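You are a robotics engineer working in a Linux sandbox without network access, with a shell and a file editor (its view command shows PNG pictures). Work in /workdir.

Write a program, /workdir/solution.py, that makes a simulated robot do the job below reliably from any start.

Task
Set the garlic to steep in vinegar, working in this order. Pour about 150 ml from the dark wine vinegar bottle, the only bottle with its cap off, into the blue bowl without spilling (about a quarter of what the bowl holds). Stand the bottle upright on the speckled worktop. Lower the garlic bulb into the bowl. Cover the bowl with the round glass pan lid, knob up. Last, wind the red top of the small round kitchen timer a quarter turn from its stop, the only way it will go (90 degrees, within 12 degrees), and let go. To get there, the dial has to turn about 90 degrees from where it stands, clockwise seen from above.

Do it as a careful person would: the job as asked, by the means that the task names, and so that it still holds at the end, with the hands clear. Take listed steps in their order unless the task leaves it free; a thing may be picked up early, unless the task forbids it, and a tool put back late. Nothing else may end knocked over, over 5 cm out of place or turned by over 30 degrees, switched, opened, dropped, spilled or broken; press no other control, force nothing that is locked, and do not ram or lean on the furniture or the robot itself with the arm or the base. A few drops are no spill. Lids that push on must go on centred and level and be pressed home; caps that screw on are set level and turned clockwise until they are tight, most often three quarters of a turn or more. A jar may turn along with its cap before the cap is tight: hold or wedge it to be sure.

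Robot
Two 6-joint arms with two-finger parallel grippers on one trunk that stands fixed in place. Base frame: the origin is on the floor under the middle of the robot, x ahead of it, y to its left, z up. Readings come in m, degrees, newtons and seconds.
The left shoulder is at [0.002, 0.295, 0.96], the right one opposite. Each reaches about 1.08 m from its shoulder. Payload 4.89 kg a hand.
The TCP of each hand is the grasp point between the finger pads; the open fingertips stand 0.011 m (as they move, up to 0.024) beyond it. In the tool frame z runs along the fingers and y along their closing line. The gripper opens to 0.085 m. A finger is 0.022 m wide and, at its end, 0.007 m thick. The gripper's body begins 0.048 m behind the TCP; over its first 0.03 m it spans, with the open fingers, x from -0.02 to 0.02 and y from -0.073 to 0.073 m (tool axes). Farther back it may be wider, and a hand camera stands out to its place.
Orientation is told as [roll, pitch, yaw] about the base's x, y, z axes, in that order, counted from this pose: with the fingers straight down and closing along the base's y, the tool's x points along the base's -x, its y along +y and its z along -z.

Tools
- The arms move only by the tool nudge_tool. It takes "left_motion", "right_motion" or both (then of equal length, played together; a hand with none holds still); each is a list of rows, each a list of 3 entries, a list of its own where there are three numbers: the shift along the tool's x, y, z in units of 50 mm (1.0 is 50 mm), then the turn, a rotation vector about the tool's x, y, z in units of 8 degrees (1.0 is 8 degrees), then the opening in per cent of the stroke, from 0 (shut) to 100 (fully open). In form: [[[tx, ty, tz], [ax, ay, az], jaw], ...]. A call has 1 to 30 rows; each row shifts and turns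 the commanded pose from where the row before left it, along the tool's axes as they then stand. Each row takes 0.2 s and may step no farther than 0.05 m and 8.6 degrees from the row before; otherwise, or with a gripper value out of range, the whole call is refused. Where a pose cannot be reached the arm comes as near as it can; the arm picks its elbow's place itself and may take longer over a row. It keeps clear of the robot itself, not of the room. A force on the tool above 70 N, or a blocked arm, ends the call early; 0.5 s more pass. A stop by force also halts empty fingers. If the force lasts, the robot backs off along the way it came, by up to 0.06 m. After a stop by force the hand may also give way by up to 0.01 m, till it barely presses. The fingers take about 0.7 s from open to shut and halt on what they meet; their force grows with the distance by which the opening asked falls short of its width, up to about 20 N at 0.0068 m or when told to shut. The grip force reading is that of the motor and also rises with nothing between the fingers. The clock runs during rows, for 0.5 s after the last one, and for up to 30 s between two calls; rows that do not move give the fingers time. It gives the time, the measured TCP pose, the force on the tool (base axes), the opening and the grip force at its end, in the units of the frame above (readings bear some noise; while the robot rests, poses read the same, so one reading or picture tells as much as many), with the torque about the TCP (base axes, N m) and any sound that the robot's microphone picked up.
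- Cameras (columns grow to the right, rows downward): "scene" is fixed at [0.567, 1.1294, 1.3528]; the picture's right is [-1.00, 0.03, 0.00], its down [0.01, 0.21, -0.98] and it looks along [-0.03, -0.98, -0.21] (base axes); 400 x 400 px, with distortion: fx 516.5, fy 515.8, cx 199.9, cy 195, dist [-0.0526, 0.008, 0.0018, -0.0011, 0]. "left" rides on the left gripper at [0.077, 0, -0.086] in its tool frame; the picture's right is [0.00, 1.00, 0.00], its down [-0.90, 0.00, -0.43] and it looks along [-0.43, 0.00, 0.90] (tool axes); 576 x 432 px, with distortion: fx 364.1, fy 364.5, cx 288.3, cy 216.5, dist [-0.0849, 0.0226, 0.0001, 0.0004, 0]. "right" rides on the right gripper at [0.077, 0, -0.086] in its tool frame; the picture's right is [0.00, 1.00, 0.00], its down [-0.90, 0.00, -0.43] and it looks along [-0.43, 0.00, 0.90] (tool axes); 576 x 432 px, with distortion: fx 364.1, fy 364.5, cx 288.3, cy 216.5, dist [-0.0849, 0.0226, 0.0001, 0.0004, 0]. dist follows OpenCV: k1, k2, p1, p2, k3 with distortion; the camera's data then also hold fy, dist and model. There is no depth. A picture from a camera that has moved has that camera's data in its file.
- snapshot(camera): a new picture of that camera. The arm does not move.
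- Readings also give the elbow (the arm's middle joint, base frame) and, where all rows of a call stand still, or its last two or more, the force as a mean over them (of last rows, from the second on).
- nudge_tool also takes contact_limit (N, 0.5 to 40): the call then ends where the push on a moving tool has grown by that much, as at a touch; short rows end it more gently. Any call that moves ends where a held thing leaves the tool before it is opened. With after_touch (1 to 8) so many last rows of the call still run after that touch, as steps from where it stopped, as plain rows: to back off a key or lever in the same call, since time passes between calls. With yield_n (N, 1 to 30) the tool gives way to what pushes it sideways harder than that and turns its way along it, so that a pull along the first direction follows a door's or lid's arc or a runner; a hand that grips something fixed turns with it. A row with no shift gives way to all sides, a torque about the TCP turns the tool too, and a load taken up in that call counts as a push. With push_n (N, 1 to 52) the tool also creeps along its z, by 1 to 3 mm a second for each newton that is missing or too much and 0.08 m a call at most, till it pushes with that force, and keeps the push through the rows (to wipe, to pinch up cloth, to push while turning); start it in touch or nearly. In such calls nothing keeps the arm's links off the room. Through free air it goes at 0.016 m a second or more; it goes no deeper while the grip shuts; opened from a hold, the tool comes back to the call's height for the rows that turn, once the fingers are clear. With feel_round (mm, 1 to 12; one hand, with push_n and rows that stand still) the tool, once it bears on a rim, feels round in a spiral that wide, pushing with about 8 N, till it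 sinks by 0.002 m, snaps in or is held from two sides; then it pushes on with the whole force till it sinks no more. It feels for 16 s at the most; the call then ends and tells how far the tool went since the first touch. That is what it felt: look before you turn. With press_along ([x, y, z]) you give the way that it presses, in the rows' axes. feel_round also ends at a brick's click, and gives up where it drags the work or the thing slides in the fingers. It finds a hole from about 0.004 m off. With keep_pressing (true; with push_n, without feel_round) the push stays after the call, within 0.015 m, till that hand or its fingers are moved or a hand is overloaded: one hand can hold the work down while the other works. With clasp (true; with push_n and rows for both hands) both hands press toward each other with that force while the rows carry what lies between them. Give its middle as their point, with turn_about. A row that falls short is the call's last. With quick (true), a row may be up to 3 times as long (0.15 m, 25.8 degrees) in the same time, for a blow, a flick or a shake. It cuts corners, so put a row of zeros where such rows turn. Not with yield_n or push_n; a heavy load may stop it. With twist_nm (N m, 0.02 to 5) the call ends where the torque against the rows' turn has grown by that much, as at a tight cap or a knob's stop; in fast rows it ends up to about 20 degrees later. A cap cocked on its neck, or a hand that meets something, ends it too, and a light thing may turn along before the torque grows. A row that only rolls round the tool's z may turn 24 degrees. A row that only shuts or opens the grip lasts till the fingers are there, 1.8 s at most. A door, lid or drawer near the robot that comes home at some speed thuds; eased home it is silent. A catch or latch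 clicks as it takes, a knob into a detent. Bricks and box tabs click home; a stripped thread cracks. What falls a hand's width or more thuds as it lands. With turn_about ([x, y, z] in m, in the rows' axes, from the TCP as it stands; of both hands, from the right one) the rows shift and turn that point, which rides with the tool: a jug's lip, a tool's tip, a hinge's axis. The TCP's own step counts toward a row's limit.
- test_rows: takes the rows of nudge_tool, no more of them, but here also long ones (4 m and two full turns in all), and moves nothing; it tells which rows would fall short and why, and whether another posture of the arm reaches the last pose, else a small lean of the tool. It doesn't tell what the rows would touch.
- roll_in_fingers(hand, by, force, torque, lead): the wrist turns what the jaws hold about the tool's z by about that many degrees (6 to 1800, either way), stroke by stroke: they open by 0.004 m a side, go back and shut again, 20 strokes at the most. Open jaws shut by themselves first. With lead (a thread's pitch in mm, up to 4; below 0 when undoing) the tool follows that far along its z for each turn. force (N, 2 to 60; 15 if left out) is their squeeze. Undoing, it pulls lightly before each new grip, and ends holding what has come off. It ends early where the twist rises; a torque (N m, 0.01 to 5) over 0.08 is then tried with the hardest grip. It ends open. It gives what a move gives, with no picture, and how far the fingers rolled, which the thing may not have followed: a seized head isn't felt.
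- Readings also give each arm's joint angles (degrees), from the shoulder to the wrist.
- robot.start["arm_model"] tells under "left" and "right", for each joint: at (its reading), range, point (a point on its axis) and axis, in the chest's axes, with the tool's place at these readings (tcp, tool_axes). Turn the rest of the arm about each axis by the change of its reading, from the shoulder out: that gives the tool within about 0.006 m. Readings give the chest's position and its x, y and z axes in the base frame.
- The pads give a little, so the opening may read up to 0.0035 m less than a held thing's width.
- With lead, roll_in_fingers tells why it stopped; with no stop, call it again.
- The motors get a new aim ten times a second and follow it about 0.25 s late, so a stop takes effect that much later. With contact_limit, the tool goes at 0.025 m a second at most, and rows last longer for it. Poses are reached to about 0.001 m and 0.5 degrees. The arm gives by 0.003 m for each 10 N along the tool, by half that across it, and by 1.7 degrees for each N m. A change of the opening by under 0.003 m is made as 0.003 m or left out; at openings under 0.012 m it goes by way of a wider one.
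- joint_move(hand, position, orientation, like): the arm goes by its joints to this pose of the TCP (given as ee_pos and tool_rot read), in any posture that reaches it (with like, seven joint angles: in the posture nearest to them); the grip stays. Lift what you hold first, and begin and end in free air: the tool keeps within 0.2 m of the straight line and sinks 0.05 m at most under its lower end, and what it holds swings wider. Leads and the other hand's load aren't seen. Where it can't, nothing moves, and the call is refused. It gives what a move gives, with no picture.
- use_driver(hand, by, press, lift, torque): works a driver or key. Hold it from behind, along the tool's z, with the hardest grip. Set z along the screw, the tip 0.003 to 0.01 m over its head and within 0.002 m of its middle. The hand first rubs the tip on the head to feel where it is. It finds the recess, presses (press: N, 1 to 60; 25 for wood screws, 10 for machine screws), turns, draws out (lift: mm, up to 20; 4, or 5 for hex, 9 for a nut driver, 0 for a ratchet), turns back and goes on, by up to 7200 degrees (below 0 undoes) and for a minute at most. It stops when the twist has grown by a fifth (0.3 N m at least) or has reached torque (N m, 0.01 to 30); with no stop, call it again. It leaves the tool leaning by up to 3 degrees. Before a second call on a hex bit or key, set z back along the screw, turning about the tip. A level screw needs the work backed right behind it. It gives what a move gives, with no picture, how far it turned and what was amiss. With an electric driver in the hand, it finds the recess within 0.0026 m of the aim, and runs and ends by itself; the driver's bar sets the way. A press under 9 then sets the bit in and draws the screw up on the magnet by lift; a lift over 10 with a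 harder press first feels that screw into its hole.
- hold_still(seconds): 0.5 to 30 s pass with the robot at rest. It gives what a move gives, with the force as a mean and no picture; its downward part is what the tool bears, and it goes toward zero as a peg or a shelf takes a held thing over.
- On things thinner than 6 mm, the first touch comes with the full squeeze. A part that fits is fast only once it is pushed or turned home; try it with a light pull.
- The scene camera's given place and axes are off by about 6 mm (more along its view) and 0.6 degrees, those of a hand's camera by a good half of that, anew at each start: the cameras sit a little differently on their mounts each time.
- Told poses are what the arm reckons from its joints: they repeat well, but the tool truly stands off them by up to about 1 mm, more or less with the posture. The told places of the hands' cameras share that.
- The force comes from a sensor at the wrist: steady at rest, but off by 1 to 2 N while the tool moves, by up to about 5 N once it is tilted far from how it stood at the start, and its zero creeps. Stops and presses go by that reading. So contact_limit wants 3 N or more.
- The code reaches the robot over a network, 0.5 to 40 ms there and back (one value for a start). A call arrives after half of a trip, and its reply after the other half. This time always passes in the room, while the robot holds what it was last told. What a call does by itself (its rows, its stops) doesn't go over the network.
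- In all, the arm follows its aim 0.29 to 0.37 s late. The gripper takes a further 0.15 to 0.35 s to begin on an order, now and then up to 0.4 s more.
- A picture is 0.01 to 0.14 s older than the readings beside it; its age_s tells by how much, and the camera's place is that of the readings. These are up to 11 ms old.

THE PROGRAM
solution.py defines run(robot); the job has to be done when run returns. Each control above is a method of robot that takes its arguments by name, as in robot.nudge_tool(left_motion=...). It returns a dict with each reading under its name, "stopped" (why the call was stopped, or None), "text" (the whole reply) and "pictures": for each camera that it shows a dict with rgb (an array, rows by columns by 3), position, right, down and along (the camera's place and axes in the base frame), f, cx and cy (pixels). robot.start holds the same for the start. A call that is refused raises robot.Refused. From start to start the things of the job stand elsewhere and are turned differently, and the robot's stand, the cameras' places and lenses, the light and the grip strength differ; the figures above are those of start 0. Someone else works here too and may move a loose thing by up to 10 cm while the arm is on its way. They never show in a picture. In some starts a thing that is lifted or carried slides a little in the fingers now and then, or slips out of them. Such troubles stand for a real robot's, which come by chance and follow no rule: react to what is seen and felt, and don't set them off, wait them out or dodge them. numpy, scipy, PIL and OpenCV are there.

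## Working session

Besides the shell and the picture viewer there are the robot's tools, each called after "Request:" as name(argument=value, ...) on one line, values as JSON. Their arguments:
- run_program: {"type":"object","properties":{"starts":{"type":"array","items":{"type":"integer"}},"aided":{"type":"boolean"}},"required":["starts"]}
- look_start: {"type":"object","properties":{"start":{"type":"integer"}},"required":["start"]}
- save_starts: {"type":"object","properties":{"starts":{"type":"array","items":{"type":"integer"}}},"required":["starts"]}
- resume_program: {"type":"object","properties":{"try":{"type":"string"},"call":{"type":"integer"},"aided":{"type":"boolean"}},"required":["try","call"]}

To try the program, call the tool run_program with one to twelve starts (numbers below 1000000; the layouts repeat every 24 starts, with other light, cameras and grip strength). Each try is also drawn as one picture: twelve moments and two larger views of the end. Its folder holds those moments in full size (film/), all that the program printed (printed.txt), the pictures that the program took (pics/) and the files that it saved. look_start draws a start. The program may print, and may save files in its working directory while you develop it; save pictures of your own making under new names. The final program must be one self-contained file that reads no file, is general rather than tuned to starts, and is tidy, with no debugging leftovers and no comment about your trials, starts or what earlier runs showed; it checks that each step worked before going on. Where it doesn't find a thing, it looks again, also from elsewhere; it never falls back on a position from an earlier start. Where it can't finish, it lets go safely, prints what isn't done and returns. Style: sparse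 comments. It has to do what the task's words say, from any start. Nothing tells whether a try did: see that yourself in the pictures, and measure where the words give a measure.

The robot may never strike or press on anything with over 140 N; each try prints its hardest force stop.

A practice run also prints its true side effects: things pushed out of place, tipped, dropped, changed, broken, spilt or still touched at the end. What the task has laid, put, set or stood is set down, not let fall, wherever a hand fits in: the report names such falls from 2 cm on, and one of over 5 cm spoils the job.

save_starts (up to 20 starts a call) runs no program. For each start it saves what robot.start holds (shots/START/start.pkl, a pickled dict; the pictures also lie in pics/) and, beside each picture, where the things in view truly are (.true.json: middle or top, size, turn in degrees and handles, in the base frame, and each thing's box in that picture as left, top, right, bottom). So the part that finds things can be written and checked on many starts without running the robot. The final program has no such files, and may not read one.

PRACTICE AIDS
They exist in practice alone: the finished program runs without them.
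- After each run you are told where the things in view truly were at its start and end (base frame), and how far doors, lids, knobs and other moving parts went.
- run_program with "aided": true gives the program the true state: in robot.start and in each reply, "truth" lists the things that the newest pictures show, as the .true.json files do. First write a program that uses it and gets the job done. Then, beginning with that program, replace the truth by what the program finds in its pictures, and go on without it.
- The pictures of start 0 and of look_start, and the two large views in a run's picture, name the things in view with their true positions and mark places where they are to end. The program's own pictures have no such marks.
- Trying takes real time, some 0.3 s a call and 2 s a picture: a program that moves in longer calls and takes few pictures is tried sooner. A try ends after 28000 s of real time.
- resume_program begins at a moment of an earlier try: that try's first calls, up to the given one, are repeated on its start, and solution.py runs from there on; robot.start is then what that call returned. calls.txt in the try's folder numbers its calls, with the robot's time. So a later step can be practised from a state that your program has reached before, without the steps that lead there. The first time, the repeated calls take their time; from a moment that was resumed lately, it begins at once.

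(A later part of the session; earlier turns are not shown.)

Request:
run_program(starts=[3010,3015,3016,3021,3023,3014,3019,3000])

```text
start 3010: the program ran to its end; ended at 305 s after 196 calls; force stops 0; side effects: none; picture: runs/029_start3010/film.png
truly, at the start (base frame, m): wine vinegar bottle middle [0.854, 0.06, 1.071], turned -159.0 degrees; cereal bowl middle [0.64, -0.201, 0.979], turned 2.0 degrees; corner worktop top [0.73, -0.29, 0.945], turned -90.0 degrees; garlic bulb middle [0.721, -0.012, 0.973], turned 75.0 degrees; saucepan lid middle [0.562, 0.013, 0.974], turned -78.0 degrees; dial middle [0.477, -0.331, 0.993], turned to 0.0 degrees (shut 0.0, open 355.0); front large ring knob middle [0.44, 0.49, 0.872], turned to 0.0 degrees (shut 0.0, open 150.0); kitchen timer middle [0.477, -0.331, 0.962], turned 170.0 degrees; front small ring knob middle [0.44, 0.375, 0.872], turned to 0.0 degrees (shut 0.0, open 150.0)
truly, at the end (base frame, m): wine vinegar bottle middle [0.833, 0.059, 1.071], turned -155.0 degrees; cereal bowl middle [0.64, -0.201, 0.979], turned 2.0 degrees; corner worktop top [0.73, -0.29, 0.945], turned -90.0 degrees; garlic bulb middle [0.63, -0.198, 0.981], turned 62.0 degrees; saucepan lid middle [0.639, -0.198, 1.042], turned -126.0 degrees; dial middle [0.477, -0.331, 0.993], turned to 91.1 degrees (shut 0.0, open 355.0); kitchen timer middle [0.477, -0.331, 0.962], turned 170.0 degrees; jug mixer plug middle [0.52, -0.678, 1.1], turned -180.0 degrees; mixer lid middle [0.77, -0.42, 1.26], turned -90.0 degrees; mixer dial middle [0.579, -0.48, 0.989], turned to 0.0 degrees (shut 0.0, open 90.0); mixer jug middle [0.718, -0.42, 1.129], turned -90.0 degrees; jug mixer cord middle [0.573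, -0.634, 0.972]
truly, parts that move: dial turns from 0 (shut) to 355 (open) degrees: 0 at the start, 0 to 91.9 on the way, 91.1 at the end; front large ring knob turns from 0 (shut) to 150 (open) degrees: 0 at the start, 0 to 0 on the way, 0 at the end; front small ring knob turns from 0 (shut) to 150 (open) degrees: 0 at the start, 0 to 0 on the way, 0 at the end; back small ring knob turns from 0 (shut) to 150 (open) degrees: 0 at the start, 0 to 0 on the way, 0 at the end; back large ring knob turns from 0 (shut) to 150 (open) degrees: 0 at the start, 0 to 0 on the way, 0 at the end; mixer dial turns from 0 (shut) to 90 (open) degrees: 0 at the start, 0 to 0 on the way, 0 at the end; top corner unit drawer slides from 0 (shut) to 475 (open) mm: 0 at the start, 0 to 0 on the way, 0 at the end
Done: about 154 ml poured, timer wound by 92 degrees

start 3015: the program ran to its end; ended at 286 s after 178 calls; force stops 0; side effects: none; picture: runs/029_start3015/film.png
truly, at the start (base frame, m): wine vinegar bottle middle [0.877, 0.118, 1.071], turned 180.0 degrees; cereal bowl middle [0.66, -0.14, 0.979], turned -90.0 degrees; corner worktop top [0.78, -0.24, 0.945], turned -90.0 degrees; garlic bulb middle [0.792, 0.114, 0.973], turned 74.0 degrees; saucepan lid middle [0.578, 0.058, 0.974], turned 85.0 degrees; dial middle [0.514, -0.24, 0.993], turned to 0.0 degrees (shut 0.0, open 355.0); kitchen timer middle [0.514, -0.24, 0.962], turned -11.0 degrees; mixer jug middle [0.767, -0.37, 1.129], turned -90.0 degrees; mixer dial middle [0.629, -0.43, 0.989], turned to 0.0 degrees (shut 0.0, open 90.0); mixer lid middle [0.82, -0.37, 1.26], turned -90.0 degrees; front large ring knob middle [0.49, 0.54, 0.872], turned to 0.0 degrees (shut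 0.0, open 150.0); jug mixer middle [0.794, -0.37, 1.101], turned -90.0 degrees; front small ring knob middle [0.49, 0.425, 0.872], turned to 0.0 degrees (shut 0.0, open 150.0); jug mixer plug middle [0.57, -0.628, 1.1], turned 180.0 degrees; bicarbonate lid middle [0.828, -0.05, 1.061], turned -162.0 degrees; wine vinegar bottle cap middle [0.82, -0.18, 0.954], turned -90.0 degrees
truly, at the end (base frame, m): wine vinegar bottle middle [0.867, 0.07, 1.071], turned -170.0 degrees; cereal bowl middle [0.66, -0.14, 0.979], turned -90.0 degrees; corner worktop top [0.78, -0.24, 0.945], turned -90.0 degrees; garlic bulb middle [0.659, -0.14, 0.981], turned 44.0 degrees; saucepan lid middle [0.66, -0.141, 1.042], turned 95.0 degrees; dial middle [0.514, -0.24, 0.993], turned to 91.0 degrees (shut 0.0, open 355.0); jug mixer plug middle [0.57, -0.628, 1.1], turned 180.0 degrees; mixer dial middle [0.629, -0.43, 0.989], turned to 0.0 degrees (shut 0.0, open 90.0); kitchen timer middle [0.514, -0.24, 0.962], turned -11.0 degrees; mixer lid middle [0.82, -0.37, 1.26], turned -90.0 degrees; mixer jug middle [0.767, -0.37, 1.129], turned -90.0 degrees; jug mixer cord middle [0.623, -0.584, 0.972]
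truly, parts that move: dial turns from 0 (shut) to 355 (open) degrees: 0 at the start, 0 to 91.7 on the way, 91 at the end; mixer dial turns from 0 (shut) to 90 (open) degrees: 0 at the start, 0 to 0 on the way, 0 at the end; front large ring knob turns from 0 (shut) to 150 (open) degrees: 0 at the start, 0 to 0 on the way, 0 at the end; front small ring knob turns from 0 (shut) to 150 (open) degrees: 0 at the start, 0 to 0 on the way, 0 at the end; back small ring knob turns from 0 (shut) to 150 (open) degrees: 0 at the start, 0 to 0 on the way, 0 at the end; back large ring knob turns from 0 (shut) to 150 (open) degrees: 0 at the start, 0 to 0 on the way, 0 at the end; oven temperature dial turns from 0 (shut) to 260 (open) degrees: 0 at the start, 0 to 0 on the way, 0 at the end; top corner unit drawer slides from 0 (shut) to 475 (open) mm: 0 at the start, 0 to 0 on the way, 0 at the end
Done: about 151 ml poured, timer wound by 92 degrees

start 3016: the program ran to its end; ended at 278 s after 179 calls; force stops 0; side effects: none; picture: runs/029_start3016/film.png
truly, at the start (base frame, m): wine vinegar bottle middle [0.87, 0.114, 1.071], turned -97.0 degrees; cereal bowl middle [0.685, -0.143, 0.979], turned -88.0 degrees; corner worktop top [0.78, -0.24, 0.945], turned -90.0 degrees; garlic bulb middle [0.739, 0.002, 0.973], turned -176.0 degrees; saucepan lid middle [0.6, 0.04, 0.974], turned -90.0 degrees; dial middle [0.558, -0.378, 0.993], turned to 0.0 degrees (shut 0.0, open 355.0); front large ring knob middle [0.49, 0.54, 0.872], turned to 0.0 degrees (shut 0.0, open 150.0); kitchen timer middle [0.558, -0.378, 0.962], turned -66.0 degrees; front small ring knob middle [0.49, 0.425, 0.872], turned to 0.0 degrees (shut 0.0, open 150.0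); mixer dial middle [0.629, -0.43, 0.989], turned to 0.0 degrees (shut 0.0, open 90.0); mixer lid middle [0.82, -0.37, 1.26], turned -90.0 degrees; mixer jug middle [0.767, -0.37, 1.129], turned -90.0 degrees
truly, at the end (base frame, m): wine vinegar bottle middle [0.845, 0.108, 1.071], turned -87.0 degrees; cereal bowl middle [0.685, -0.143, 0.979], turned -88.0 degrees; corner worktop top [0.78, -0.24, 0.945], turned -90.0 degrees; garlic bulb middle [0.684, -0.142, 0.981], turned -169.0 degrees; saucepan lid middle [0.685, -0.139, 1.042], turned -130.0 degrees; dial middle [0.557, -0.377, 0.993], turned to 91.0 degrees (shut 0.0, open 355.0); jug mixer plug middle [0.57, -0.628, 1.1], turned 180.0 degrees; kitchen timer middle [0.557, -0.377, 0.962], turned -66.0 degrees; mixer dial middle [0.629, -0.43, 0.989], turned to 0.0 degrees (shut 0.0, open 90.0); back small ring knob middle [0.49, 0.31, 0.872], turned to 0.0 degrees (shut 0.0, open 150.0); mixer lid middle [0.82, -0.37, 1.26], turned -90.0 degrees; mixer jug middle [0.767, -0.37, 1.129], turned -90.0 degrees; back large ring knob middle [0.49, 0.195, 0.872], turned to 0.0 degrees (shut 0.0, open 150.0); jug mixer cord middle [0.623, -0.584, 0.972]
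truly, parts that move: dial turns from 0 (shut) to 355 (open) degrees: 0 at the start, 0 to 91.7 on the way, 91 at the end; front large ring knob turns from 0 (shut) to 150 (open) degrees: 0 at the start, 0 to 0 on the way, 0 at the end; front small ring knob turns from 0 (shut) to 150 (open) degrees: 0 at the start, 0 to 0 on the way, 0 at the end; mixer dial turns from 0 (shut) to 90 (open) degrees: 0 at the start, 0 to 0 on the way, 0 at the end; back small ring knob turns from 0 (shut) to 150 (open) degrees: 0 at the start, 0 to 0 on the way, 0 at the end; back large ring knob turns from 0 (shut) to 150 (open) degrees: 0 at the start, 0 to 0 on the way, 0 at the end; top corner unit drawer slides from 0 (shut) to 475 (open) mm: 0 at the start, 0 to 0 on the way, 0 at the end; oven temperature dial turns from 0 (shut) to 260 (open) degrees: 0 at the start, 0 to 0 on the way, 0 at the end
Done: about 144 ml poured, timer wound by 92 degrees

start 3021: the program ran to its end; ended at 278 s after 180 calls; force stops 0; side effects: none; picture: runs/029_start3021/film.png
truly, at the start (base frame, m): wine vinegar bottle middle [0.854, 0.11, 1.071], turned -159.0 degrees; cereal bowl middle [0.561, -0.134, 0.979], turned 94.0 degrees; corner worktop top [0.73, -0.24, 0.945], turned -90.0 degrees; garlic bulb middle [0.812, 0.025, 0.973], turned -90.0 degrees; saucepan lid middle [0.567, 0.071, 0.974], turned 167.0 degrees; dial middle [0.513, -0.362, 0.993], turned to 0.0 degrees (shut 0.0, open 355.0); kitchen timer middle [0.513, -0.362, 0.962], turned -65.0 degrees
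truly, at the end (base frame, m): wine vinegar bottle middle [0.711, -0.12, 1.071], turned -178.0 degrees; cereal bowl middle [0.561, -0.134, 0.979], turned 94.0 degrees; corner worktop top [0.73, -0.24, 0.945], turned -90.0 degrees; garlic bulb middle [0.557, -0.132, 0.981], turned -80.0 degrees; saucepan lid middle [0.561, -0.137, 1.042], turned 137.0 degrees; dial middle [0.513, -0.362, 0.993], turned to 90.3 degrees (shut 0.0, open 355.0); jug mixer plug middle [0.52, -0.628, 1.1], turned 180.0 degrees; kitchen timer middle [0.513, -0.362, 0.962], turned -66.0 degrees; mixer dial middle [0.579, -0.43, 0.989], turned to 0.0 degrees (shut 0.0, open 90.0); mixer lid middle [0.77, -0.37, 1.26], turned -90.0 degrees; mixer jug middle [0.717, -0.37, 1.129], turned -90.0 degrees; jug mixer cord middle [0.573, -0.584, 0.972]
truly, parts that move: dial turns from 0 (shut) to 355 (open) degrees: 0 at the start, 0 to 91 on the way, 90.3 at the end; back small ring knob turns from 0 (shut) to 150 (open) degrees: 0 at the start, 0 to 0 on the way, 0 at the end; back large ring knob turns from 0 (shut) to 150 (open) degrees: 0 at the start, 0 to 0 on the way, 0 at the end; front small ring knob turns from 0 (shut) to 150 (open) degrees: 0 at the start, 0 to 0 on the way, 0 at the end; mixer dial turns from 0 (shut) to 90 (open) degrees: 0 at the start, 0 to 0 on the way, 0 at the end
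Done: about 147 ml poured, timer wound by 92 degrees

start 3023: the program ran to its end; ended at 286 s after 174 calls; force stops 0; side effects: none; picture: runs/029_start3023/film.png
truly, at the start (base frame, m): wine vinegar bottle middle [0.743, 0.068, 1.071], turned 92.0 degrees; cereal bowl middle [0.56, -0.19, 0.979], turned -90.0 degrees; corner worktop top [0.68, -0.29, 0.945], turned -90.0 degrees; garlic bulb middle [0.651, 0.011, 0.973], turned -54.0 degrees; saucepan lid middle [0.5, -0.01, 0.974], turned -90.0 degrees; dial middle [0.431, -0.345, 0.993], turned to 0.0 degrees (shut 0.0, open 355.0); mixer lid middle [0.72, -0.42, 1.26], turned -90.0 degrees; mixer jug middle [0.668, -0.42, 1.129], turned -90.0 degrees; kitchen timer middle [0.431, -0.345, 0.962], turned 30.0 degrees; mixer dial middle [0.529, -0.48, 0.989], turned to 0.0 degrees (shut 0.0, open 90.0); jug mixer middle [0.694, -0.42, 1.101], turned -90.0 degrees; jug mixer plug middle [0.47, -0.678, 1.1], turned -180.0 degrees; bicarbonate lid middle [0.728, -0.1, 1.061], turned -162.0 degrees; wine vinegar bottle cap middle [0.72, -0.23, 0.954], turned -90.0 degrees; jug mixer cord middle [0.523, -0.634, 0.972]; olive oil bottle cap middle [0.846, -0.145, 1.218], turned -98.0 degrees
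truly, at the end (base frame, m): wine vinegar bottle middle [0.746, 0.012, 1.071], turned 92.0 degrees; cereal bowl middle [0.56, -0.19, 0.979], turned -90.0 degrees; corner worktop top [0.68, -0.29, 0.945], turned -90.0 degrees; garlic bulb middle [0.561, -0.191, 0.981], turned -74.0 degrees; saucepan lid middle [0.56, -0.19, 1.042], turned -50.0 degrees; dial middle [0.432, -0.345, 0.993], turned to 90.4 degrees (shut 0.0, open 355.0); mixer lid middle [0.72, -0.42, 1.26], turned -90.0 degrees; mixer jug middle [0.668, -0.42, 1.129], turned -90.0 degrees; kitchen timer middle [0.432, -0.345, 0.962], turned 29.0 degrees; mixer dial middle [0.529, -0.48, 0.989], turned to 0.0 degrees (shut 0.0, open 90.0); jug mixer plug middle [0.47, -0.678, 1.1], turned -180.0 degrees; jug mixer cord middle [0.523, -0.634, 0.972]; jug mixer middle [0.694, -0.42, 1.101], turned -90.0 degrees
truly, parts that move: dial turns from 0 (shut) to 355 (open) degrees: 0 at the start, 0 to 91.1 on the way, 90.4 at the end; mixer dial turns from 0 (shut) to 90 (open) degrees: 0 at the start, 0 to 0 on the way, 0 at the end; back small ring knob turns from 0 (shut) to 150 (open) degrees: 0 at the start, 0 to 0 on the way, 0 at the end; front small ring knob turns from 0 (shut) to 150 (open) degrees: 0 at the start, 0 to 0 on the way, 0 at the end; back large ring knob turns from 0 (shut) to 150 (open) degrees: 0 at the start, 0 to 0 on the way, 0 at the end; oven temperature dial turns from 0 (shut) to 260 (open) degrees: 0 at the start, 0 to 0 on the way, 0 at the end; top corner unit drawer slides from 0 (shut) to 475 (open) mm: 0 at the start, 0 to 0 on the way, 0 at the end
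Done: about 141 ml poured, timer wound by 92 degrees

start 3014: the program ran to its end; ended at 291 s after 182 calls; force stops 0; side effects: none; picture: runs/029_start3014/film.png
truly, at the start (base frame, m): wine vinegar bottle middle [0.804, 0.06, 1.071], turned -159.0 degrees; cereal bowl middle [0.56, -0.19, 0.979], turned -90.0 degrees; corner worktop top [0.68, -0.29, 0.945], turned -90.0 degrees; garlic bulb middle [0.698, 0.047, 0.973], turned -156.0 degrees; saucepan lid middle [0.49, -0.004, 0.974], turned -175.0 degrees; dial middle [0.426, -0.331, 0.993], turned to 0.0 degrees (shut 0.0, open 355.0); kitchen timer middle [0.426, -0.331, 0.962], turned -27.0 degrees; mixer lid middle [0.72, -0.42, 1.26], turned -90.0 degrees; front large ring knob middle [0.39, 0.49, 0.872], turned to 0.0 degrees (shut 0.0, open 150.0)
truly, at the end (base frame, m): wine vinegar bottle middle [0.784, 0.059, 1.071], turned -139.0 degrees; cereal bowl middle [0.56, -0.19, 0.979], turned -90.0 degrees; corner worktop top [0.68, -0.29, 0.945], turned -90.0 degrees; garlic bulb middle [0.559, -0.191, 0.981], turned -176.0 degrees; saucepan lid middle [0.56, -0.19, 1.042], turned 175.0 degrees; dial middle [0.426, -0.331, 0.993], turned to 91.4 degrees (shut 0.0, open 355.0); mixer lid middle [0.72, -0.42, 1.26], turned -90.0 degrees; mixer jug middle [0.667, -0.42, 1.129], turned -90.0 degrees; kitchen timer middle [0.426, -0.331, 0.962], turned -27.0 degrees; mixer dial middle [0.529, -0.48, 0.989], turned to 0.0 degrees (shut 0.0, open 90.0); jug mixer plug middle [0.47, -0.678, 1.1], turned 180.0 degrees; jug mixer cord middle [0.523, -0.634, 0.972]; jug mixer middle [0.694, -0.42, 1.101], turned -90.0 degrees; back small ring knob middle [0.39, 0.26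, 0.872], turned to 0.0 degrees (shut 0.0, open 150.0); front small ring knob middle [0.39, 0.375, 0.872], turned to 0.0 degrees (shut 0.0, open 150.0); back large ring knob middle [0.39, 0.145, 0.872], turned to 0.0 degrees (shut 0.0, open 150.0)
truly, parts that move: dial turns from 0 (shut) to 355 (open) degrees: 0 at the start, 0 to 92.1 on the way, 91.4 at the end; front large ring knob turns from 0 (shut) to 150 (open) degrees: 0 at the start, 0 to 0 on the way, 0 at the end; back small ring knob turns from 0 (shut) to 150 (open) degrees: 0 at the start, 0 to 0 on the way, 0 at the end; front small ring knob turns from 0 (shut) to 150 (open) degrees: 0 at the start, 0 to 0 on the way, 0 at the end; back large ring knob turns from 0 (shut) to 150 (open) degrees: 0 at the start, 0 to 0 on the way, 0 at the end; mixer dial turns from 0 (shut) to 90 (open) degrees: 0 at the start, 0 to 0 on the way, 0 at the end; top corner unit drawer slides from 0 (shut) to 475 (open) mm: 0 at the start, 0 to 0 on the way, 0 at the end; oven temperature dial turns from 0 (shut) to 260 (open) degrees: 0 at the start, 0 to 0 on the way, 0 at the end
Done: about 156 ml poured, timer wound by 92 degrees

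start 3019: the program ran to its end; ended at 276 s after 188 calls; force stops 0; side effects: none; picture: runs/029_start3019/film.png
truly, at the start (base frame, m): wine vinegar bottle middle [0.782, 0.066, 1.071], turned -7.0 degrees; cereal bowl middle [0.56, -0.19, 0.979], turned -90.0 degrees; corner worktop top [0.68, -0.29, 0.945], turned -90.0 degrees; garlic bulb middle [0.67, 0.033, 0.973], turned 134.0 degrees; saucepan lid middle [0.5, -0.01, 0.974], turned -90.0 degrees; dial middle [0.43, -0.282, 0.993], turned to 0.0 degrees (shut 0.0, open 355.0); kitchen timer middle [0.43, -0.282, 0.962], turned 110.0 degrees; mixer lid middle [0.72, -0.42, 1.26], turned -90.0 degrees; mixer jug middle [0.668, -0.42, 1.129], turned -90.0 degrees; front large ring knob middle [0.39, 0.49, 0.872], turned to 0.0 degrees (shut 0.0, open 150.0); mixer dial middle [0.529, -0.48, 0.989], turned to 0.0 degrees (shut 0.0, open 90.0); slotted spatula middle [0.848, 0.878, 0.998], turned -108.0 degrees; jug mixer plug middle [0.47, -0.678, 1.1], turned -180.0 degrees
truly, at the end (base frame, m): wine vinegar bottle middle [0.759, 0.048, 1.071], turned 4.0 degrees; cereal bowl middle [0.56, -0.19, 0.979], turned -90.0 degrees; corner worktop top [0.68, -0.29, 0.945], turned -90.0 degrees; garlic bulb middle [0.56, -0.189, 0.981], turned 114.0 degrees; saucepan lid middle [0.561, -0.189, 1.042], turned -50.0 degrees; dial middle [0.43, -0.282, 0.993], turned to 89.7 degrees (shut 0.0, open 355.0); mixer lid middle [0.72, -0.42, 1.26], turned -90.0 degrees; mixer jug middle [0.668, -0.42, 1.129], turned -90.0 degrees; jug mixer plug middle [0.47, -0.678, 1.1], turned -180.0 degrees; mixer dial middle [0.529, -0.48, 0.989], turned to 0.0 degrees (shut 0.0, open 90.0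); kitchen timer middle [0.43, -0.282, 0.962], turned 109.0 degrees; jug mixer cord middle [0.523, -0.634, 0.972]; jug mixer middle [0.694, -0.42, 1.101], turned -90.0 degrees; back small ring knob middle [0.39, 0.26, 0.872], turned to 0.0 degrees (shut 0.0, open 150.0); front small ring knob middle [0.39, 0.375, 0.872], turned to 0.0 degrees (shut 0.0, open 150.0); back large ring knob middle [0.39, 0.145, 0.872], turned to 0.0 degrees (shut 0.0, open 150.0)
truly, parts that move: dial turns from 0 (shut) to 355 (open) degrees: 0 at the start, 0 to 90.3 on the way, 89.7 at the end; front large ring knob turns from 0 (shut) to 150 (open) degrees: 0 at the start, 0 to 0 on the way, 0 at the end; mixer dial turns from 0 (shut) to 90 (open) degrees: 0 at the start, 0 to 0 on the way, 0 at the end; back small ring knob turns from 0 (shut) to 150 (open) degrees: 0 at the start, 0 to 0 on the way, 0 at the end; front small ring knob turns from 0 (shut) to 150 (open) degrees: 0 at the start, 0 to 0 on the way, 0 at the end; back large ring knob turns from 0 (shut) to 150 (open) degrees: 0 at the start, 0 to 0 on the way, 0 at the end; top corner unit drawer slides from 0 (shut) to 475 (open) mm: 0 at the start, 0 to 0 on the way, 0 at the end; oven temperature dial turns from 0 (shut) to 260 (open) degrees: 0 at the start, 0 to 0 on the way, 0 at the end
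Done: about 157 ml poured, timer wound by 92 degrees

start 3000: the program ran to its end; ended at 284 s after 180 calls; force stops 0; side effects: none; picture: runs/029_start3000/film.png
truly, at the start (base frame, m): wine vinegar bottle middle [0.784, 0.111, 1.071], turned -2.0 degrees; cereal bowl middle [0.56, -0.14, 0.979], turned -90.0 degrees; corner worktop top [0.68, -0.24, 0.945], turned -90.0 degrees; garlic bulb middle [0.69, 0.128, 0.973], turned -85.0 degrees; saucepan lid middle [0.5, 0.04, 0.974], turned -90.0 degrees; dial middle [0.422, -0.262, 0.993], turned to 0.0 degrees (shut 0.0, open 355.0); front large ring knob middle [0.39, 0.54, 0.872], turned to 0.0 degrees (shut 0.0, open 150.0); kitchen timer middle [0.422, -0.262, 0.962], turned -165.0 degrees; front small ring knob middle [0.39, 0.425, 0.872], turned to 0.0 degrees (shut 0.0, open 150.0); mixer lid middle [0.72, -0.37, 1.26], turned -90.0 degrees; mixer jug middle [0.667, -0.37, 1.129], turned -90.0 degrees; mixer dial middle [0.529, -0.43, 0.989], turned to 0.0 degrees (shut 0.0, open 90.0); back small ring knob middle [0.39, 0.31, 0.872], turned to 0.0 degrees (shut 0.0, open 150.0)
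truly, at the end (base frame, m): wine vinegar bottle middle [0.761, 0.072, 1.071], turned -21.0 degrees; cereal bowl middle [0.56, -0.14, 0.979], turned -90.0 degrees; corner worktop top [0.68, -0.24, 0.945], turned -90.0 degrees; garlic bulb middle [0.557, -0.141, 0.981], turned -114.0 degrees; saucepan lid middle [0.559, -0.142, 1.042], turned -140.0 degrees; dial middle [0.422, -0.262, 0.993], turned to 90.1 degrees (shut 0.0, open 355.0); jug mixer plug middle [0.47, -0.628, 1.1], turned 180.0 degrees; mixer lid middle [0.72, -0.37, 1.26], turned -90.0 degrees; mixer jug middle [0.667, -0.37, 1.129], turned -90.0 degrees; mixer dial middle [0.529, -0.43, 0.989], turned to 0.0 degrees (shut 0.0, open 90.0); kitchen timer middle [0.422, -0.262, 0.962], turned -166.0 degrees; jug mixer cord middle [0.523, -0.584, 0.972]; jug mixer middle [0.694, -0.37, 1.101], turned -90.0 degrees; back small ring knob middle [0.39, 0.31, 0.872], turned to 0.0 degrees (shut 0.0, open 150.0); back large ring knob middle [0.39, 0.195, 0.872], turned to 0.0 degrees (shut 0.0, open 150.0); front small ring knob middle [0.39, 0.425, 0.872], turned to 0.0 degrees (shut 0.0, open 150.0)
truly, parts that move: dial turns from 0 (shut) to 355 (open) degrees: 0 at the start, 0 to 90.8 on the way, 90.1 at the end; front large ring knob turns from 0 (shut) to 150 (open) degrees: 0 at the start, 0 to 0 on the way, 0 at the end; front small ring knob turns from 0 (shut) to 150 (open) degrees: 0 at the start, 0 to 0 on the way, 0 at the end; mixer dial turns from 0 (shut) to 90 (open) degrees: 0 at the start, 0 to 0 on the way, 0 at the end; back small ring knob turns from 0 (shut) to 150 (open) degrees: 0 at the start, 0 to 0 on the way, 0 at the end; back large ring knob turns from 0 (shut) to 150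 (open) degrees: 0 at the start, 0 to 0 on the way, 0 at the end; top corner unit drawer slides from 0 (shut) to 475 (open) mm: 0 at the start, 0 to 0 on the way, 0 at the end
Done: about 145 ml poured, timer wound by 92 degrees
```

```bash
cd /workdir; grep -ilE "leant|blocked|thud" runs/029_*/calls.txt runs/029_*/printed.txt; head -c 600 runs/029_start3010/calls.txt; ls runs/029_start3010
```

```text
1 3.3 s nudge_tool
2 5.7 s nudge_tool
3 5.7 s snapshot
4 7.8 s nudge_tool
5 7.8 s snapshot
6 10.5 s nudge_tool
7 10.6 s snapshot
8 12.4 s nudge_tool
9 12.5 s snapshot
10 14.7 s nudge_tool
11 14.8 s snapshot
12 17.2 s nudge_tool
13 20.1 s nudge_tool
14 20.1 s snapshot
15 23.0 s nudge_tool
16 23.0 s snapshot
17 26.1 s nudge_tool
18 26.1 s snapshot
19 29.4 s nudge_tool
20 29.4 s snapshot
21 32.7 s nudge_tool
22 32.7 s snapshot
23 35.8 s nudge_tool
24 39.5 s joint_move
25 40.5 s hold_still
26 41.8 s nudge_tool
27 41.8 s snapshot
28 44.5 s nudge_tool
29 44.5 s snapshot
30 77.2 s nudge_tool
31 77.2 calls.txt
film
film.png
pics
printed.txt
solution.py
```

Request:
run_program(starts=[3001,3002,3003,3004,3005,3006,3007,3008])

```text
start 3001: the program ran to its end; ended at 319 s after 202 calls; force stops 0; side effects: none; picture: runs/030_start3001/film.png
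truly, at the start (base frame, m): wine vinegar bottle middle [0.759, 0.11, 1.071], turned -88.0 degrees; cereal bowl middle [0.56, -0.14, 0.979], turned -90.0 degrees; corner worktop top [0.68, -0.24, 0.945], turned -90.0 degrees; garlic bulb middle [0.657, 0.054, 0.973], turned 155.0 degrees; saucepan lid middle [0.486, 0.07, 0.974], turned -160.0 degrees; dial middle [0.423, -0.326, 0.993], turned to 0.0 degrees (shut 0.0, open 355.0); kitchen timer middle [0.423, -0.326, 0.962], turned -25.0 degrees; front large ring knob middle [0.39, 0.54, 0.872], turned to 0.0 degrees (shut 0.0, open 150.0); mixer lid middle [0.72, -0.37, 1.26], turned -90.0 degrees; front small ring knob middle [0.39, 0.425, 0.872], turned to 0.0 degrees (shut 0.0, open 150.0); mixer jug middle [0.668, -0.37, 1.129], turned -90.0 degrees
truly, at the end (base frame, m): wine vinegar bottle middle [0.75, 0.072, 1.071], turned -79.0 degrees; cereal bowl middle [0.56, -0.14, 0.979], turned -90.0 degrees; corner worktop top [0.68, -0.24, 0.945], turned -90.0 degrees; garlic bulb middle [0.568, -0.146, 0.981], turned -111.0 degrees; saucepan lid middle [0.56, -0.14, 1.042], turned 150.0 degrees; dial middle [0.423, -0.326, 0.993], turned to 91.0 degrees (shut 0.0, open 355.0); jug mixer plug middle [0.47, -0.628, 1.1], turned -180.0 degrees; mixer lid middle [0.72, -0.37, 1.26], turned -90.0 degrees; mixer jug middle [0.668, -0.37, 1.129], turned -90.0 degrees; mixer dial middle [0.529, -0.43, 0.989], turned to 0.0 degrees (shut 0.0, open 90.0); kitchen timer middle [0.423, -0.326, 0.962], turned -26.0 degrees; jug mixer cord middle [0.523, -0.584, 0.972]; jug mixer middle [0.694, -0.37, 1.101], turned -90.0 degrees; cider vinegar bottle cap middle [0.876, 0.115, 1.166], turned -99.0 degrees
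truly, parts that move: dial turns from 0 (shut) to 355 (open) degrees: 0 at the start, 0 to 91.7 on the way, 91 at the end; front large ring knob turns from 0 (shut) to 150 (open) degrees: 0 at the start, 0 to 0 on the way, 0 at the end; front small ring knob turns from 0 (shut) to 150 (open) degrees: 0 at the start, 0 to 0 on the way, 0 at the end; back small ring knob turns from 0 (shut) to 150 (open) degrees: 0 at the start, 0 to 0 on the way, 0 at the end; back large ring knob turns from 0 (shut) to 150 (open) degrees: 0 at the start, 0 to 0 on the way, 0 at the end; mixer dial turns from 0 (shut) to 90 (open) degrees: 0 at the start, 0 to 0 on the way, 0 at the end; top corner unit drawer slides from 0 (shut) to 475 (open) mm: 0 at the start, 0 to 0 on the way, 0 at the end; second corner unit drawer slides from 0 (shut) to 475 (open) mm: 0 at the start, 0 to 0 on the way, 0 at the end
Done: about 148 ml poured, timer wound by 92 degrees

start 3002: the program ran to its end; ended at 295 s after 197 calls; force stops 0; side effects: none; picture: runs/030_start3002/film.png
truly, at the start (base frame, m): wine vinegar bottle middle [0.804, 0.11, 1.071], turned -159.0 degrees; cereal bowl middle [0.541, -0.128, 0.979], turned 13.0 degrees; corner worktop top [0.68, -0.24, 0.945], turned -90.0 degrees; garlic bulb middle [0.704, 0.075, 0.973], turned 65.0 degrees; saucepan lid middle [0.564, 0.069, 0.974], turned 91.0 degrees; dial middle [0.481, -0.457, 0.993], turned to 0.0 degrees (shut 0.0, open 355.0); mixer lid middle [0.72, -0.37, 1.26], turned -90.0 degrees; front large ring knob middle [0.39, 0.54, 0.872], turned to 0.0 degrees (shut 0.0, open 150.0); mixer jug middle [0.667, -0.37, 1.129], turned -90.0 degrees
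truly, at the end (base frame, m): wine vinegar bottle middle [0.784, 0.108, 1.071], turned -169.0 degrees; cereal bowl middle [0.541, -0.128, 0.979], turned 13.0 degrees; corner worktop top [0.68, -0.24, 0.945], turned -90.0 degrees; garlic bulb middle [0.54, -0.127, 0.981], turned 35.0 degrees; saucepan lid middle [0.54, -0.129, 1.042], turned 65.0 degrees; dial middle [0.481, -0.455, 0.993], turned to 88.1 degrees (shut 0.0, open 355.0); jug mixer plug middle [0.47, -0.628, 1.1], turned 180.0 degrees; mixer lid middle [0.72, -0.37, 1.26], turned -90.0 degrees; mixer jug middle [0.667, -0.37, 1.129], turned -90.0 degrees; mixer dial middle [0.529, -0.43, 0.989], turned to 0.0 degrees (shut 0.0, open 90.0); kitchen timer middle [0.481, -0.455, 0.962], turned -173.0 degrees; jug mixer cord middle [0.523, -0.584, 0.972]; jug mixer middle [0.694, -0.37, 1.101], turned -90.0 degrees; cider vinegar bottle cap middle [0.876, 0.115, 1.166], turned -99.0 degrees
truly, parts that move: dial turns from 0 (shut) to 355 (open) degrees: 0 at the start, 0 to 88.9 on the way, 88.1 at the end; front large ring knob turns from 0 (shut) to 150 (open) degrees: 0 at the start, 0 to 0 on the way, 0 at the end; back small ring knob turns from 0 (shut) to 150 (open) degrees: 0 at the start, 0 to 0 on the way, 0 at the end; back large ring knob turns from 0 (shut) to 150 (open) degrees: 0 at the start, 0 to 0 on the way, 0 at the end; front small ring knob turns from 0 (shut) to 150 (open) degrees: 0 at the start, 0 to 0 on the way, 0 at the end; mixer dial turns from 0 (shut) to 90 (open) degrees: 0 at the start, 0 to 0 on the way, 0 at the end; top corner unit drawer slides from 0 (shut) to 475 (open) mm: 0 at the start, 0 to 0 on the way, 0 at the end; second corner unit drawer slides from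 0 (shut) to 475 (open) mm: 0 at the start, 0 to 0 on the way, 0 at the end
Done: about 157 ml poured, timer wound by 92 degrees

start 3003: the program ran to its end; ended at 315 s after 206 calls; force stops 0; side effects: none; picture: runs/030_start3003/film.png
truly, at the start (base frame, m): wine vinegar bottle middle [0.804, 0.11, 1.071], turned -159.0 degrees; cereal bowl middle [0.485, -0.145, 0.979], turned 4.0 degrees; corner worktop top [0.68, -0.24, 0.945], turned -90.0 degrees; garlic bulb middle [0.762, 0.025, 0.973], turned -90.0 degrees; saucepan lid middle [0.5, 0.04, 0.974], turned -90.0 degrees; dial middle [0.443, -0.424, 0.993], turned to 0.0 degrees (shut 0.0, open 355.0); mixer lid middle [0.72, -0.37, 1.26], turned -90.0 degrees; mixer jug middle [0.667, -0.37, 1.129], turned -90.0 degrees; kitchen timer middle [0.443, -0.424, 0.962], turned -179.0 degrees; mixer dial middle [0.529, -0.43, 0.989], turned to 0.0 degrees (shut 0.0, open 90.0); jug mixer plug middle [0.47, -0.628, 1.1], turned 180.0 degrees; front large ring knob middle [0.39, 0.54, 0.872], turned to 0.0 degrees (shut 0.0, open 150.0); jug mixer middle [0.694, -0.37, 1.101], turned -90.0 degrees
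truly, at the end (base frame, m): wine vinegar bottle middle [0.64, -0.109, 1.071], turned 169.0 degrees; cereal bowl middle [0.485, -0.145, 0.979], turned 4.0 degrees; corner worktop top [0.68, -0.24, 0.945], turned -90.0 degrees; garlic bulb middle [0.48, -0.138, 0.981], turned -85.0 degrees; saucepan lid middle [0.485, -0.145, 1.042], turned -112.0 degrees; dial middle [0.442, -0.423, 0.993], turned to 91.0 degrees (shut 0.0, open 355.0); jug mixer plug middle [0.47, -0.628, 1.1], turned 180.0 degrees; mixer lid middle [0.72, -0.37, 1.26], turned -90.0 degrees; mixer jug middle [0.667, -0.37, 1.129], turned -90.0 degrees; mixer dial middle [0.529, -0.43, 0.989], turned to 0.0 degrees (shut 0.0, open 90.0); kitchen timer middle [0.442, -0.423, 0.962], turned -178.0 degrees; jug mixer cord middle [0.523, -0.584, 0.972]; jug mixer middle [0.694, -0.37, 1.101], turned -90.0 degrees
truly, parts that move: dial turns from 0 (shut) to 355 (open) degrees: 0 at the start, 0 to 91.7 on the way, 91 at the end; mixer dial turns from 0 (shut) to 90 (open) degrees: 0 at the start, 0 to 0 on the way, 0 at the end; front large ring knob turns from 0 (shut) to 150 (open) degrees: 0 at the start, 0 to 0 on the way, 0 at the end; back small ring knob turns from 0 (shut) to 150 (open) degrees: 0 at the start, 0 to 0 on the way, 0 at the end; front small ring knob turns from 0 (shut) to 150 (open) degrees: 0 at the start, 0 to 0 on the way, 0 at the end; back large ring knob turns from 0 (shut) to 150 (open) degrees: 0 at the start, 0 to 0 on the way, 0 at the end; top corner unit drawer slides from 0 (shut) to 475 (open) mm: 0 at the start, 0 to 0 on the way, 0 at the end; oven temperature dial turns from 0 (shut) to 260 (open) degrees: 0 at the start, 0 to 0 on the way, 0 at the end
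Done: about 160 ml poured, timer wound by 92 degrees

start 3004: the program ran to its end; ended at 290 s after 184 calls; force stops 0; side effects: none; picture: runs/030_start3004/film.png
truly, at the start (base frame, m): wine vinegar bottle middle [0.804, 0.11, 1.071], turned -159.0 degrees; cereal bowl middle [0.56, -0.14, 0.979], turned -90.0 degrees; corner worktop top [0.68, -0.24, 0.945], turned -90.0 degrees; garlic bulb middle [0.709, 0.118, 0.973], turned 5.0 degrees; saucepan lid middle [0.545, 0.063, 0.974], turned 70.0 degrees; dial middle [0.451, -0.305, 0.993], turned to 0.0 degrees (shut 0.0, open 355.0); kitchen timer middle [0.451, -0.305, 0.962], turned -49.0 degrees; mixer lid middle [0.72, -0.37, 1.26], turned -90.0 degrees; mixer jug middle [0.668, -0.37, 1.129], turned -90.0 degrees; mixer dial middle [0.529, -0.43, 0.989], turned to 0.0 degrees (shut 0.0, open 90.0); back large ring knob middle [0.39, 0.195, 0.872], turned to 0.0 degrees (shut 0.0, open 150.0)
truly, at the end (base frame, m): wine vinegar bottle middle [0.759, 0.048, 1.071], turned -179.0 degrees; cereal bowl middle [0.56, -0.14, 0.979], turned -90.0 degrees; corner worktop top [0.68, -0.24, 0.945], turned -90.0 degrees; garlic bulb middle [0.559, -0.141, 0.981], turned -15.0 degrees; saucepan lid middle [0.559, -0.141, 1.042], turned 90.0 degrees; dial middle [0.452, -0.306, 0.993], turned to 88.4 degrees (shut 0.0, open 355.0); jug mixer plug middle [0.47, -0.628, 1.1], turned -180.0 degrees; mixer lid middle [0.72, -0.37, 1.26], turned -90.0 degrees; mixer jug middle [0.668, -0.37, 1.129], turned -90.0 degrees; mixer dial middle [0.529, -0.43, 0.989], turned to 0.0 degrees (shut 0.0, open 90.0); kitchen timer middle [0.452, -0.306, 0.962], turned -52.0 degrees; jug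 mixer cord middle [0.523, -0.584, 0.972]; jug mixer middle [0.694, -0.37, 1.101], turned -90.0 degrees; back small ring knob middle [0.39, 0.31, 0.872], turned to 0.0 degrees (shut 0.0, open 150.0); back large ring knob middle [0.39, 0.195, 0.872], turned to 0.0 degrees (shut 0.0, open 150.0); cider vinegar bottle cap middle [0.876, 0.115, 1.166], turned -99.0 degrees
truly, parts that move: dial turns from 0 (shut) to 355 (open) degrees: 0 at the start, 0 to 89.1 on the way, 88.4 at the end; mixer dial turns from 0 (shut) to 90 (open) degrees: 0 at the start, 0 to 0 on the way, 0 at the end; back large ring knob turns from 0 (shut) to 150 (open) degrees: 0 at the start, 0 to 0 on the way, 0 at the end; back small ring knob turns from 0 (shut) to 150 (open) degrees: 0 at the start, 0 to 0 on the way, 0 at the end; front small ring knob turns from 0 (shut) to 150 (open) degrees: 0 at the start, 0 to 0 on the way, 0 at the end; top corner unit drawer slides from 0 (shut) to 475 (open) mm: 0 at the start, 0 to 0 on the way, 0 at the end; oven temperature dial turns from 0 (shut) to 260 (open) degrees: 0 at the start, 0 to 0 on the way, 0 at the end
Done: about 157 ml poured, timer wound by 92 degrees

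start 3005: the program ran to its end; ended at 300 s after 189 calls; force stops 0; side effects: none; picture: runs/030_start3005/film.png
truly, at the start (base frame, m): wine vinegar bottle middle [0.72, 0.119, 1.071], turned 18.0 degrees; cereal bowl middle [0.56, -0.14, 0.979], turned -90.0 degrees; corner worktop top [0.68, -0.24, 0.945], turned -90.0 degrees; garlic bulb middle [0.762, 0.025, 0.973], turned -90.0 degrees; saucepan lid middle [0.477, 0.051, 0.974], turned 172.0 degrees; dial middle [0.417, -0.38, 0.993], turned to 0.0 degrees (shut 0.0, open 355.0); kitchen timer middle [0.417, -0.38, 0.962], turned 50.0 degrees; mixer lid middle [0.72, -0.37, 1.26], turned -90.0 degrees; mixer jug middle [0.668, -0.37, 1.129], turned -90.0 degrees; back large ring knob middle [0.39, 0.195, 0.872], turned to 0.0 degrees (shut 0.0, open 150.0); bicarbonate lid middle [0.728, -0.05, 1.061], turned -162.0 degrees; mixer dial middle [0.529, -0.43, 0.989], turned to 0.0 degrees (shut 0.0, open 90.0)
truly, at the end (base frame, m): wine vinegar bottle middle [0.616, -0.001, 1.071], turned 8.0 degrees; cereal bowl middle [0.56, -0.14, 0.979], turned -90.0 degrees; corner worktop top [0.68, -0.24, 0.945], turned -90.0 degrees; garlic bulb middle [0.557, -0.133, 0.981], turned -89.0 degrees; saucepan lid middle [0.562, -0.139, 1.042], turned -168.0 degrees; dial middle [0.417, -0.38, 0.993], turned to 90.9 degrees (shut 0.0, open 355.0); jug mixer plug middle [0.47, -0.628, 1.1], turned -180.0 degrees; mixer lid middle [0.72, -0.37, 1.26], turned -90.0 degrees; mixer jug middle [0.668, -0.37, 1.129], turned -90.0 degrees; kitchen timer middle [0.417, -0.38, 0.962], turned 50.0 degrees; mixer dial middle [0.529, -0.43, 0.989], turned to 0.0 degrees (shut 0.0, open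 90.0); jug mixer cord middle [0.523, -0.584, 0.972]; jug mixer middle [0.694, -0.37, 1.101], turned -90.0 degrees
truly, parts that move: dial turns from 0 (shut) to 355 (open) degrees: 0 at the start, 0 to 91.6 on the way, 90.9 at the end; back large ring knob turns from 0 (shut) to 150 (open) degrees: 0 at the start, 0 to 0 on the way, 0 at the end; mixer dial turns from 0 (shut) to 90 (open) degrees: 0 at the start, 0 to 0 on the way, 0 at the end; back small ring knob turns from 0 (shut) to 150 (open) degrees: 0 at the start, 0 to 0 on the way, 0 at the end; front small ring knob turns from 0 (shut) to 150 (open) degrees: 0 at the start, 0 to 0 on the way, 0 at the end; top corner unit drawer slides from 0 (shut) to 475 (open) mm: 0 at the start, 0 to 0 on the way, 0 at the end; second corner unit drawer slides from 0 (shut) to 475 (open) mm: 0 at the start, 0 to 0 on the way, 0 at the end
Done: about 148 ml poured, timer wound by 92 degrees

start 3006: the program ran to its end; ended at 303 s after 192 calls; force stops 0; side effects: none; picture: runs/030_start3006/film.png
truly, at the start (base frame, m): wine vinegar bottle middle [0.804, 0.11, 1.071], turned -159.0 degrees; cereal bowl middle [0.571, -0.143, 0.979], turned 12.0 degrees; corner worktop top [0.68, -0.24, 0.945], turned -90.0 degrees; garlic bulb middle [0.762, 0.025, 0.973], turned -90.0 degrees; saucepan lid middle [0.467, 0.063, 0.974], turned -171.0 degrees; dial middle [0.49, -0.305, 0.993], turned to 0.0 degrees (shut 0.0, open 355.0); front large ring knob middle [0.39, 0.54, 0.872], turned to 0.0 degrees (shut 0.0, open 150.0); front small ring knob middle [0.39, 0.425, 0.872], turned to 0.0 degrees (shut 0.0, open 150.0); kitchen timer middle [0.49, -0.305, 0.962], turned -178.0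 degrees; mixer lid middle [0.72, -0.37, 1.26], turned -90.0 degrees; mixer jug middle [0.667, -0.37, 1.129], turned -90.0 degrees; back small ring knob middle [0.39, 0.31, 0.872], turned to 0.0 degrees (shut 0.0, open 150.0); mixer dial middle [0.529, -0.43, 0.989], turned to 0.0 degrees (shut 0.0, open 90.0)
truly, at the end (base frame, m): wine vinegar bottle middle [0.616, 0.059, 1.071], turned -158.0 degrees; cereal bowl middle [0.571, -0.143, 0.979], turned 12.0 degrees; garlic bulb middle [0.57, -0.139, 0.981], turned -88.0 degrees; saucepan lid middle [0.571, -0.144, 1.042], turned -151.0 degrees; dial middle [0.49, -0.305, 0.993], turned to 89.5 degrees (shut 0.0, open 355.0); jug mixer plug middle [0.47, -0.628, 1.1], turned 180.0 degrees; mixer lid middle [0.72, -0.37, 1.26], turned -90.0 degrees; mixer jug middle [0.667, -0.37, 1.129], turned -90.0 degrees; mixer dial middle [0.529, -0.43, 0.989], turned to 0.0 degrees (shut 0.0, open 90.0); kitchen timer middle [0.49, -0.305, 0.962], turned -178.0 degrees; jug mixer cord middle [0.523, -0.584, 0.972]; jug mixer middle [0.694, -0.37, 1.101], turned -90.0 degrees
truly, parts that move: dial turns from 0 (shut) to 355 (open) degrees: 0 at the start, 0 to 90.3 on the way, 89.5 at the end; front large ring knob turns from 0 (shut) to 150 (open) degrees: 0 at the start, 0 to 0 on the way, 0 at the end; front small ring knob turns from 0 (shut) to 150 (open) degrees: 0 at the start, 0 to 0 on the way, 0 at the end; back small ring knob turns from 0 (shut) to 150 (open) degrees: 0 at the start, 0 to 0 on the way, 0 at the end; mixer dial turns from 0 (shut) to 90 (open) degrees: 0 at the start, 0 to 0 on the way, 0 at the end; back large ring knob turns from 0 (shut) to 150 (open) degrees: 0 at the start, 0 to 0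 on the way, 0 at the end; top corner unit drawer slides from 0 (shut) to 475 (open) mm: 0 at the start, 0 to 0 on the way, 0 at the end
Done: about 147 ml poured, timer wound by 92 degrees

start 3007: the program ran to its end; ended at 274 s after 178 calls; force stops 0; side effects: none; picture: runs/030_start3007/film.png
truly, at the start (base frame, m): wine vinegar bottle middle [0.804, 0.11, 1.071], turned -159.0 degrees; cereal bowl middle [0.516, -0.149, 0.979], turned -96.0 degrees; corner worktop top [0.68, -0.24, 0.945], turned -90.0 degrees; garlic bulb middle [0.659, 0.062, 0.973], turned -10.0 degrees; saucepan lid middle [0.5, 0.04, 0.974], turned -90.0 degrees; dial middle [0.439, -0.333, 0.993], turned to 0.0 degrees (shut 0.0, open 355.0); mixer lid middle [0.72, -0.37, 1.26], turned -90.0 degrees; kitchen timer middle [0.439, -0.333, 0.962], turned 54.0 degrees; front large ring knob middle [0.39, 0.54, 0.872], turned to 0.0 degrees (shut 0.0, open 150.0); mixer jug middle [0.667, -0.37, 1.129], turned -90.0 degrees
truly, at the end (base frame, m): wine vinegar bottle middle [0.785, 0.107, 1.071], turned -159.0 degrees; cereal bowl middle [0.516, -0.149, 0.979], turned -96.0 degrees; corner worktop top [0.68, -0.24, 0.945], turned -90.0 degrees; garlic bulb middle [0.513, -0.15, 0.981], turned -30.0 degrees; saucepan lid middle [0.514, -0.15, 1.042], turned -110.0 degrees; dial middle [0.438, -0.332, 0.993], turned to 90.7 degrees (shut 0.0, open 355.0); jug mixer plug middle [0.47, -0.628, 1.1], turned 180.0 degrees; mixer lid middle [0.72, -0.37, 1.26], turned -90.0 degrees; mixer jug middle [0.667, -0.37, 1.129], turned -90.0 degrees; mixer dial middle [0.529, -0.43, 0.989], turned to 0.0 degrees (shut 0.0, open 90.0); kitchen timer middle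 [0.438, -0.332, 0.962], turned 54.0 degrees; jug mixer cord middle [0.523, -0.584, 0.972]; jug mixer middle [0.694, -0.37, 1.101], turned -90.0 degrees; cider vinegar bottle cap middle [0.876, 0.115, 1.166], turned -99.0 degrees
truly, parts that move: dial turns from 0 (shut) to 355 (open) degrees: 0 at the start, 0 to 91.4 on the way, 90.7 at the end; front large ring knob turns from 0 (shut) to 150 (open) degrees: 0 at the start, 0 to 0 on the way, 0 at the end; back small ring knob turns from 0 (shut) to 150 (open) degrees: 0 at the start, 0 to 0 on the way, 0 at the end; back large ring knob turns from 0 (shut) to 150 (open) degrees: 0 at the start, 0 to 0 on the way, 0 at the end; front small ring knob turns from 0 (shut) to 150 (open) degrees: 0 at the start, 0 to 0 on the way, 0 at the end; mixer dial turns from 0 (shut) to 90 (open) degrees: 0 at the start, 0 to 0 on the way, 0 at the end; top corner unit drawer slides from 0 (shut) to 475 (open) mm: 0 at the start, 0 to 0 on the way, 0 at the end; second corner unit drawer slides from 0 (shut) to 475 (open) mm: 0 at the start, 0 to 0 on the way, 0 at the end
Done: about 147 ml poured, timer wound by 92 degrees

start 3008: the program ran to its end; ended at 300 s after 191 calls; force stops 0; side effects: none; picture: runs/030_start3008/film.png
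truly, at the start (base frame, m): wine vinegar bottle middle [0.752, 0.117, 1.071], turned -93.0 degrees; cereal bowl middle [0.538, -0.148, 0.979], turned -7.0 degrees; corner worktop top [0.68, -0.24, 0.945], turned -90.0 degrees; garlic bulb middle [0.762, 0.025, 0.973], turned -90.0 degrees; saucepan lid middle [0.513, 0.07, 0.974], turned -64.0 degrees; dial middle [0.412, -0.437, 0.993], turned to 0.0 degrees (shut 0.0, open 355.0); mixer lid middle [0.72, -0.37, 1.26], turned -90.0 degrees; mixer jug middle [0.668, -0.37, 1.129], turned -90.0 degrees; mixer dial middle [0.529, -0.43, 0.989], turned to 0.0 degrees (shut 0.0, open 90.0); kitchen timer middle [0.412, -0.437, 0.962], turned 74.0 degrees; front large ring knob middle [0.39, 0.54, 0.872], turned to 0.0 degrees (shut 0.0, open 150.0); front small ring knob middle [0.39, 0.425, 0.872], turned to 0.0 degrees (shut 0.0, open 150.0); jug mixer middle [0.694, -0.37, 1.101], turned -90.0 degrees
truly, at the end (base frame, m): wine vinegar bottle middle [0.628, -0.035, 1.071], turned -87.0 degrees; cereal bowl middle [0.538, -0.148, 0.979], turned -7.0 degrees; corner worktop top [0.68, -0.24, 0.945], turned -90.0 degrees; garlic bulb middle [0.55, -0.162, 0.979], turned -127.0 degrees; saucepan lid middle [0.539, -0.149, 1.042], turned -34.0 degrees; dial middle [0.412, -0.437, 0.993], turned to 91.2 degrees (shut 0.0, open 355.0); jug mixer plug middle [0.47, -0.628, 1.1], turned -180.0 degrees; mixer lid middle [0.72, -0.37, 1.26], turned -90.0 degrees; mixer jug middle [0.668, -0.37, 1.129], turned -90.0 degrees; mixer dial middle [0.529, -0.43, 0.989], turned to 0.0 degrees (shut 0.0, open 90.0); kitchen timer middle [0.412, -0.437, 0.962], turned 74.0 degrees; jug mixer cord middle [0.523, -0.584,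 0.972]; jug mixer middle [0.694, -0.37, 1.101], turned -90.0 degrees; back small ring knob middle [0.39, 0.31, 0.872], turned to 0.0 degrees (shut 0.0, open 150.0); back large ring knob middle [0.39, 0.195, 0.872], turned to 0.0 degrees (shut 0.0, open 150.0); front small ring knob middle [0.39, 0.425, 0.872], turned to 0.0 degrees (shut 0.0, open 150.0)
truly, parts that move: dial turns from 0 (shut) to 355 (open) degrees: 0 at the start, 0 to 91.9 on the way, 91.2 at the end; mixer dial turns from 0 (shut) to 90 (open) degrees: 0 at the start, 0 to 0 on the way, 0 at the end; front large ring knob turns from 0 (shut) to 150 (open) degrees: 0 at the start, 0 to 0 on the way, 0 at the end; front small ring knob turns from 0 (shut) to 150 (open) degrees: 0 at the start, 0 to 0 on the way, 0 at the end; back small ring knob turns from 0 (shut) to 150 (open) degrees: 0 at the start, 0 to 0 on the way, 0 at the end; back large ring knob turns from 0 (shut) to 150 (open) degrees: 0 at the start, 0 to 0 on the way, 0 at the end; top corner unit drawer slides from 0 (shut) to 475 (open) mm: 0 at the start, 0 to 0 on the way, 0 at the end; oven temperature dial turns from 0 (shut) to 260 (open) degrees: 0 at the start, 0 to 0 on the way, 0 at the end
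Done: about 157 ml poured, timer wound by 92 degrees
```

```bash
cd /workdir; cat runs/030_*/printed.txt
```

```text
Done: about 148 ml poured, timer wound by 92 degrees
Done: about 157 ml poured, timer wound by 92 degrees
Done: about 160 ml poured, timer wound by 92 degrees
Done: about 157 ml poured, timer wound by 92 degrees
Done: about 148 ml poured, timer wound by 92 degrees
Done: about 147 ml poured, timer wound by 92 degrees
Done: about 147 ml poured, timer wound by 92 degrees
Done: about 157 ml poured, timer wound by 92 degrees
```

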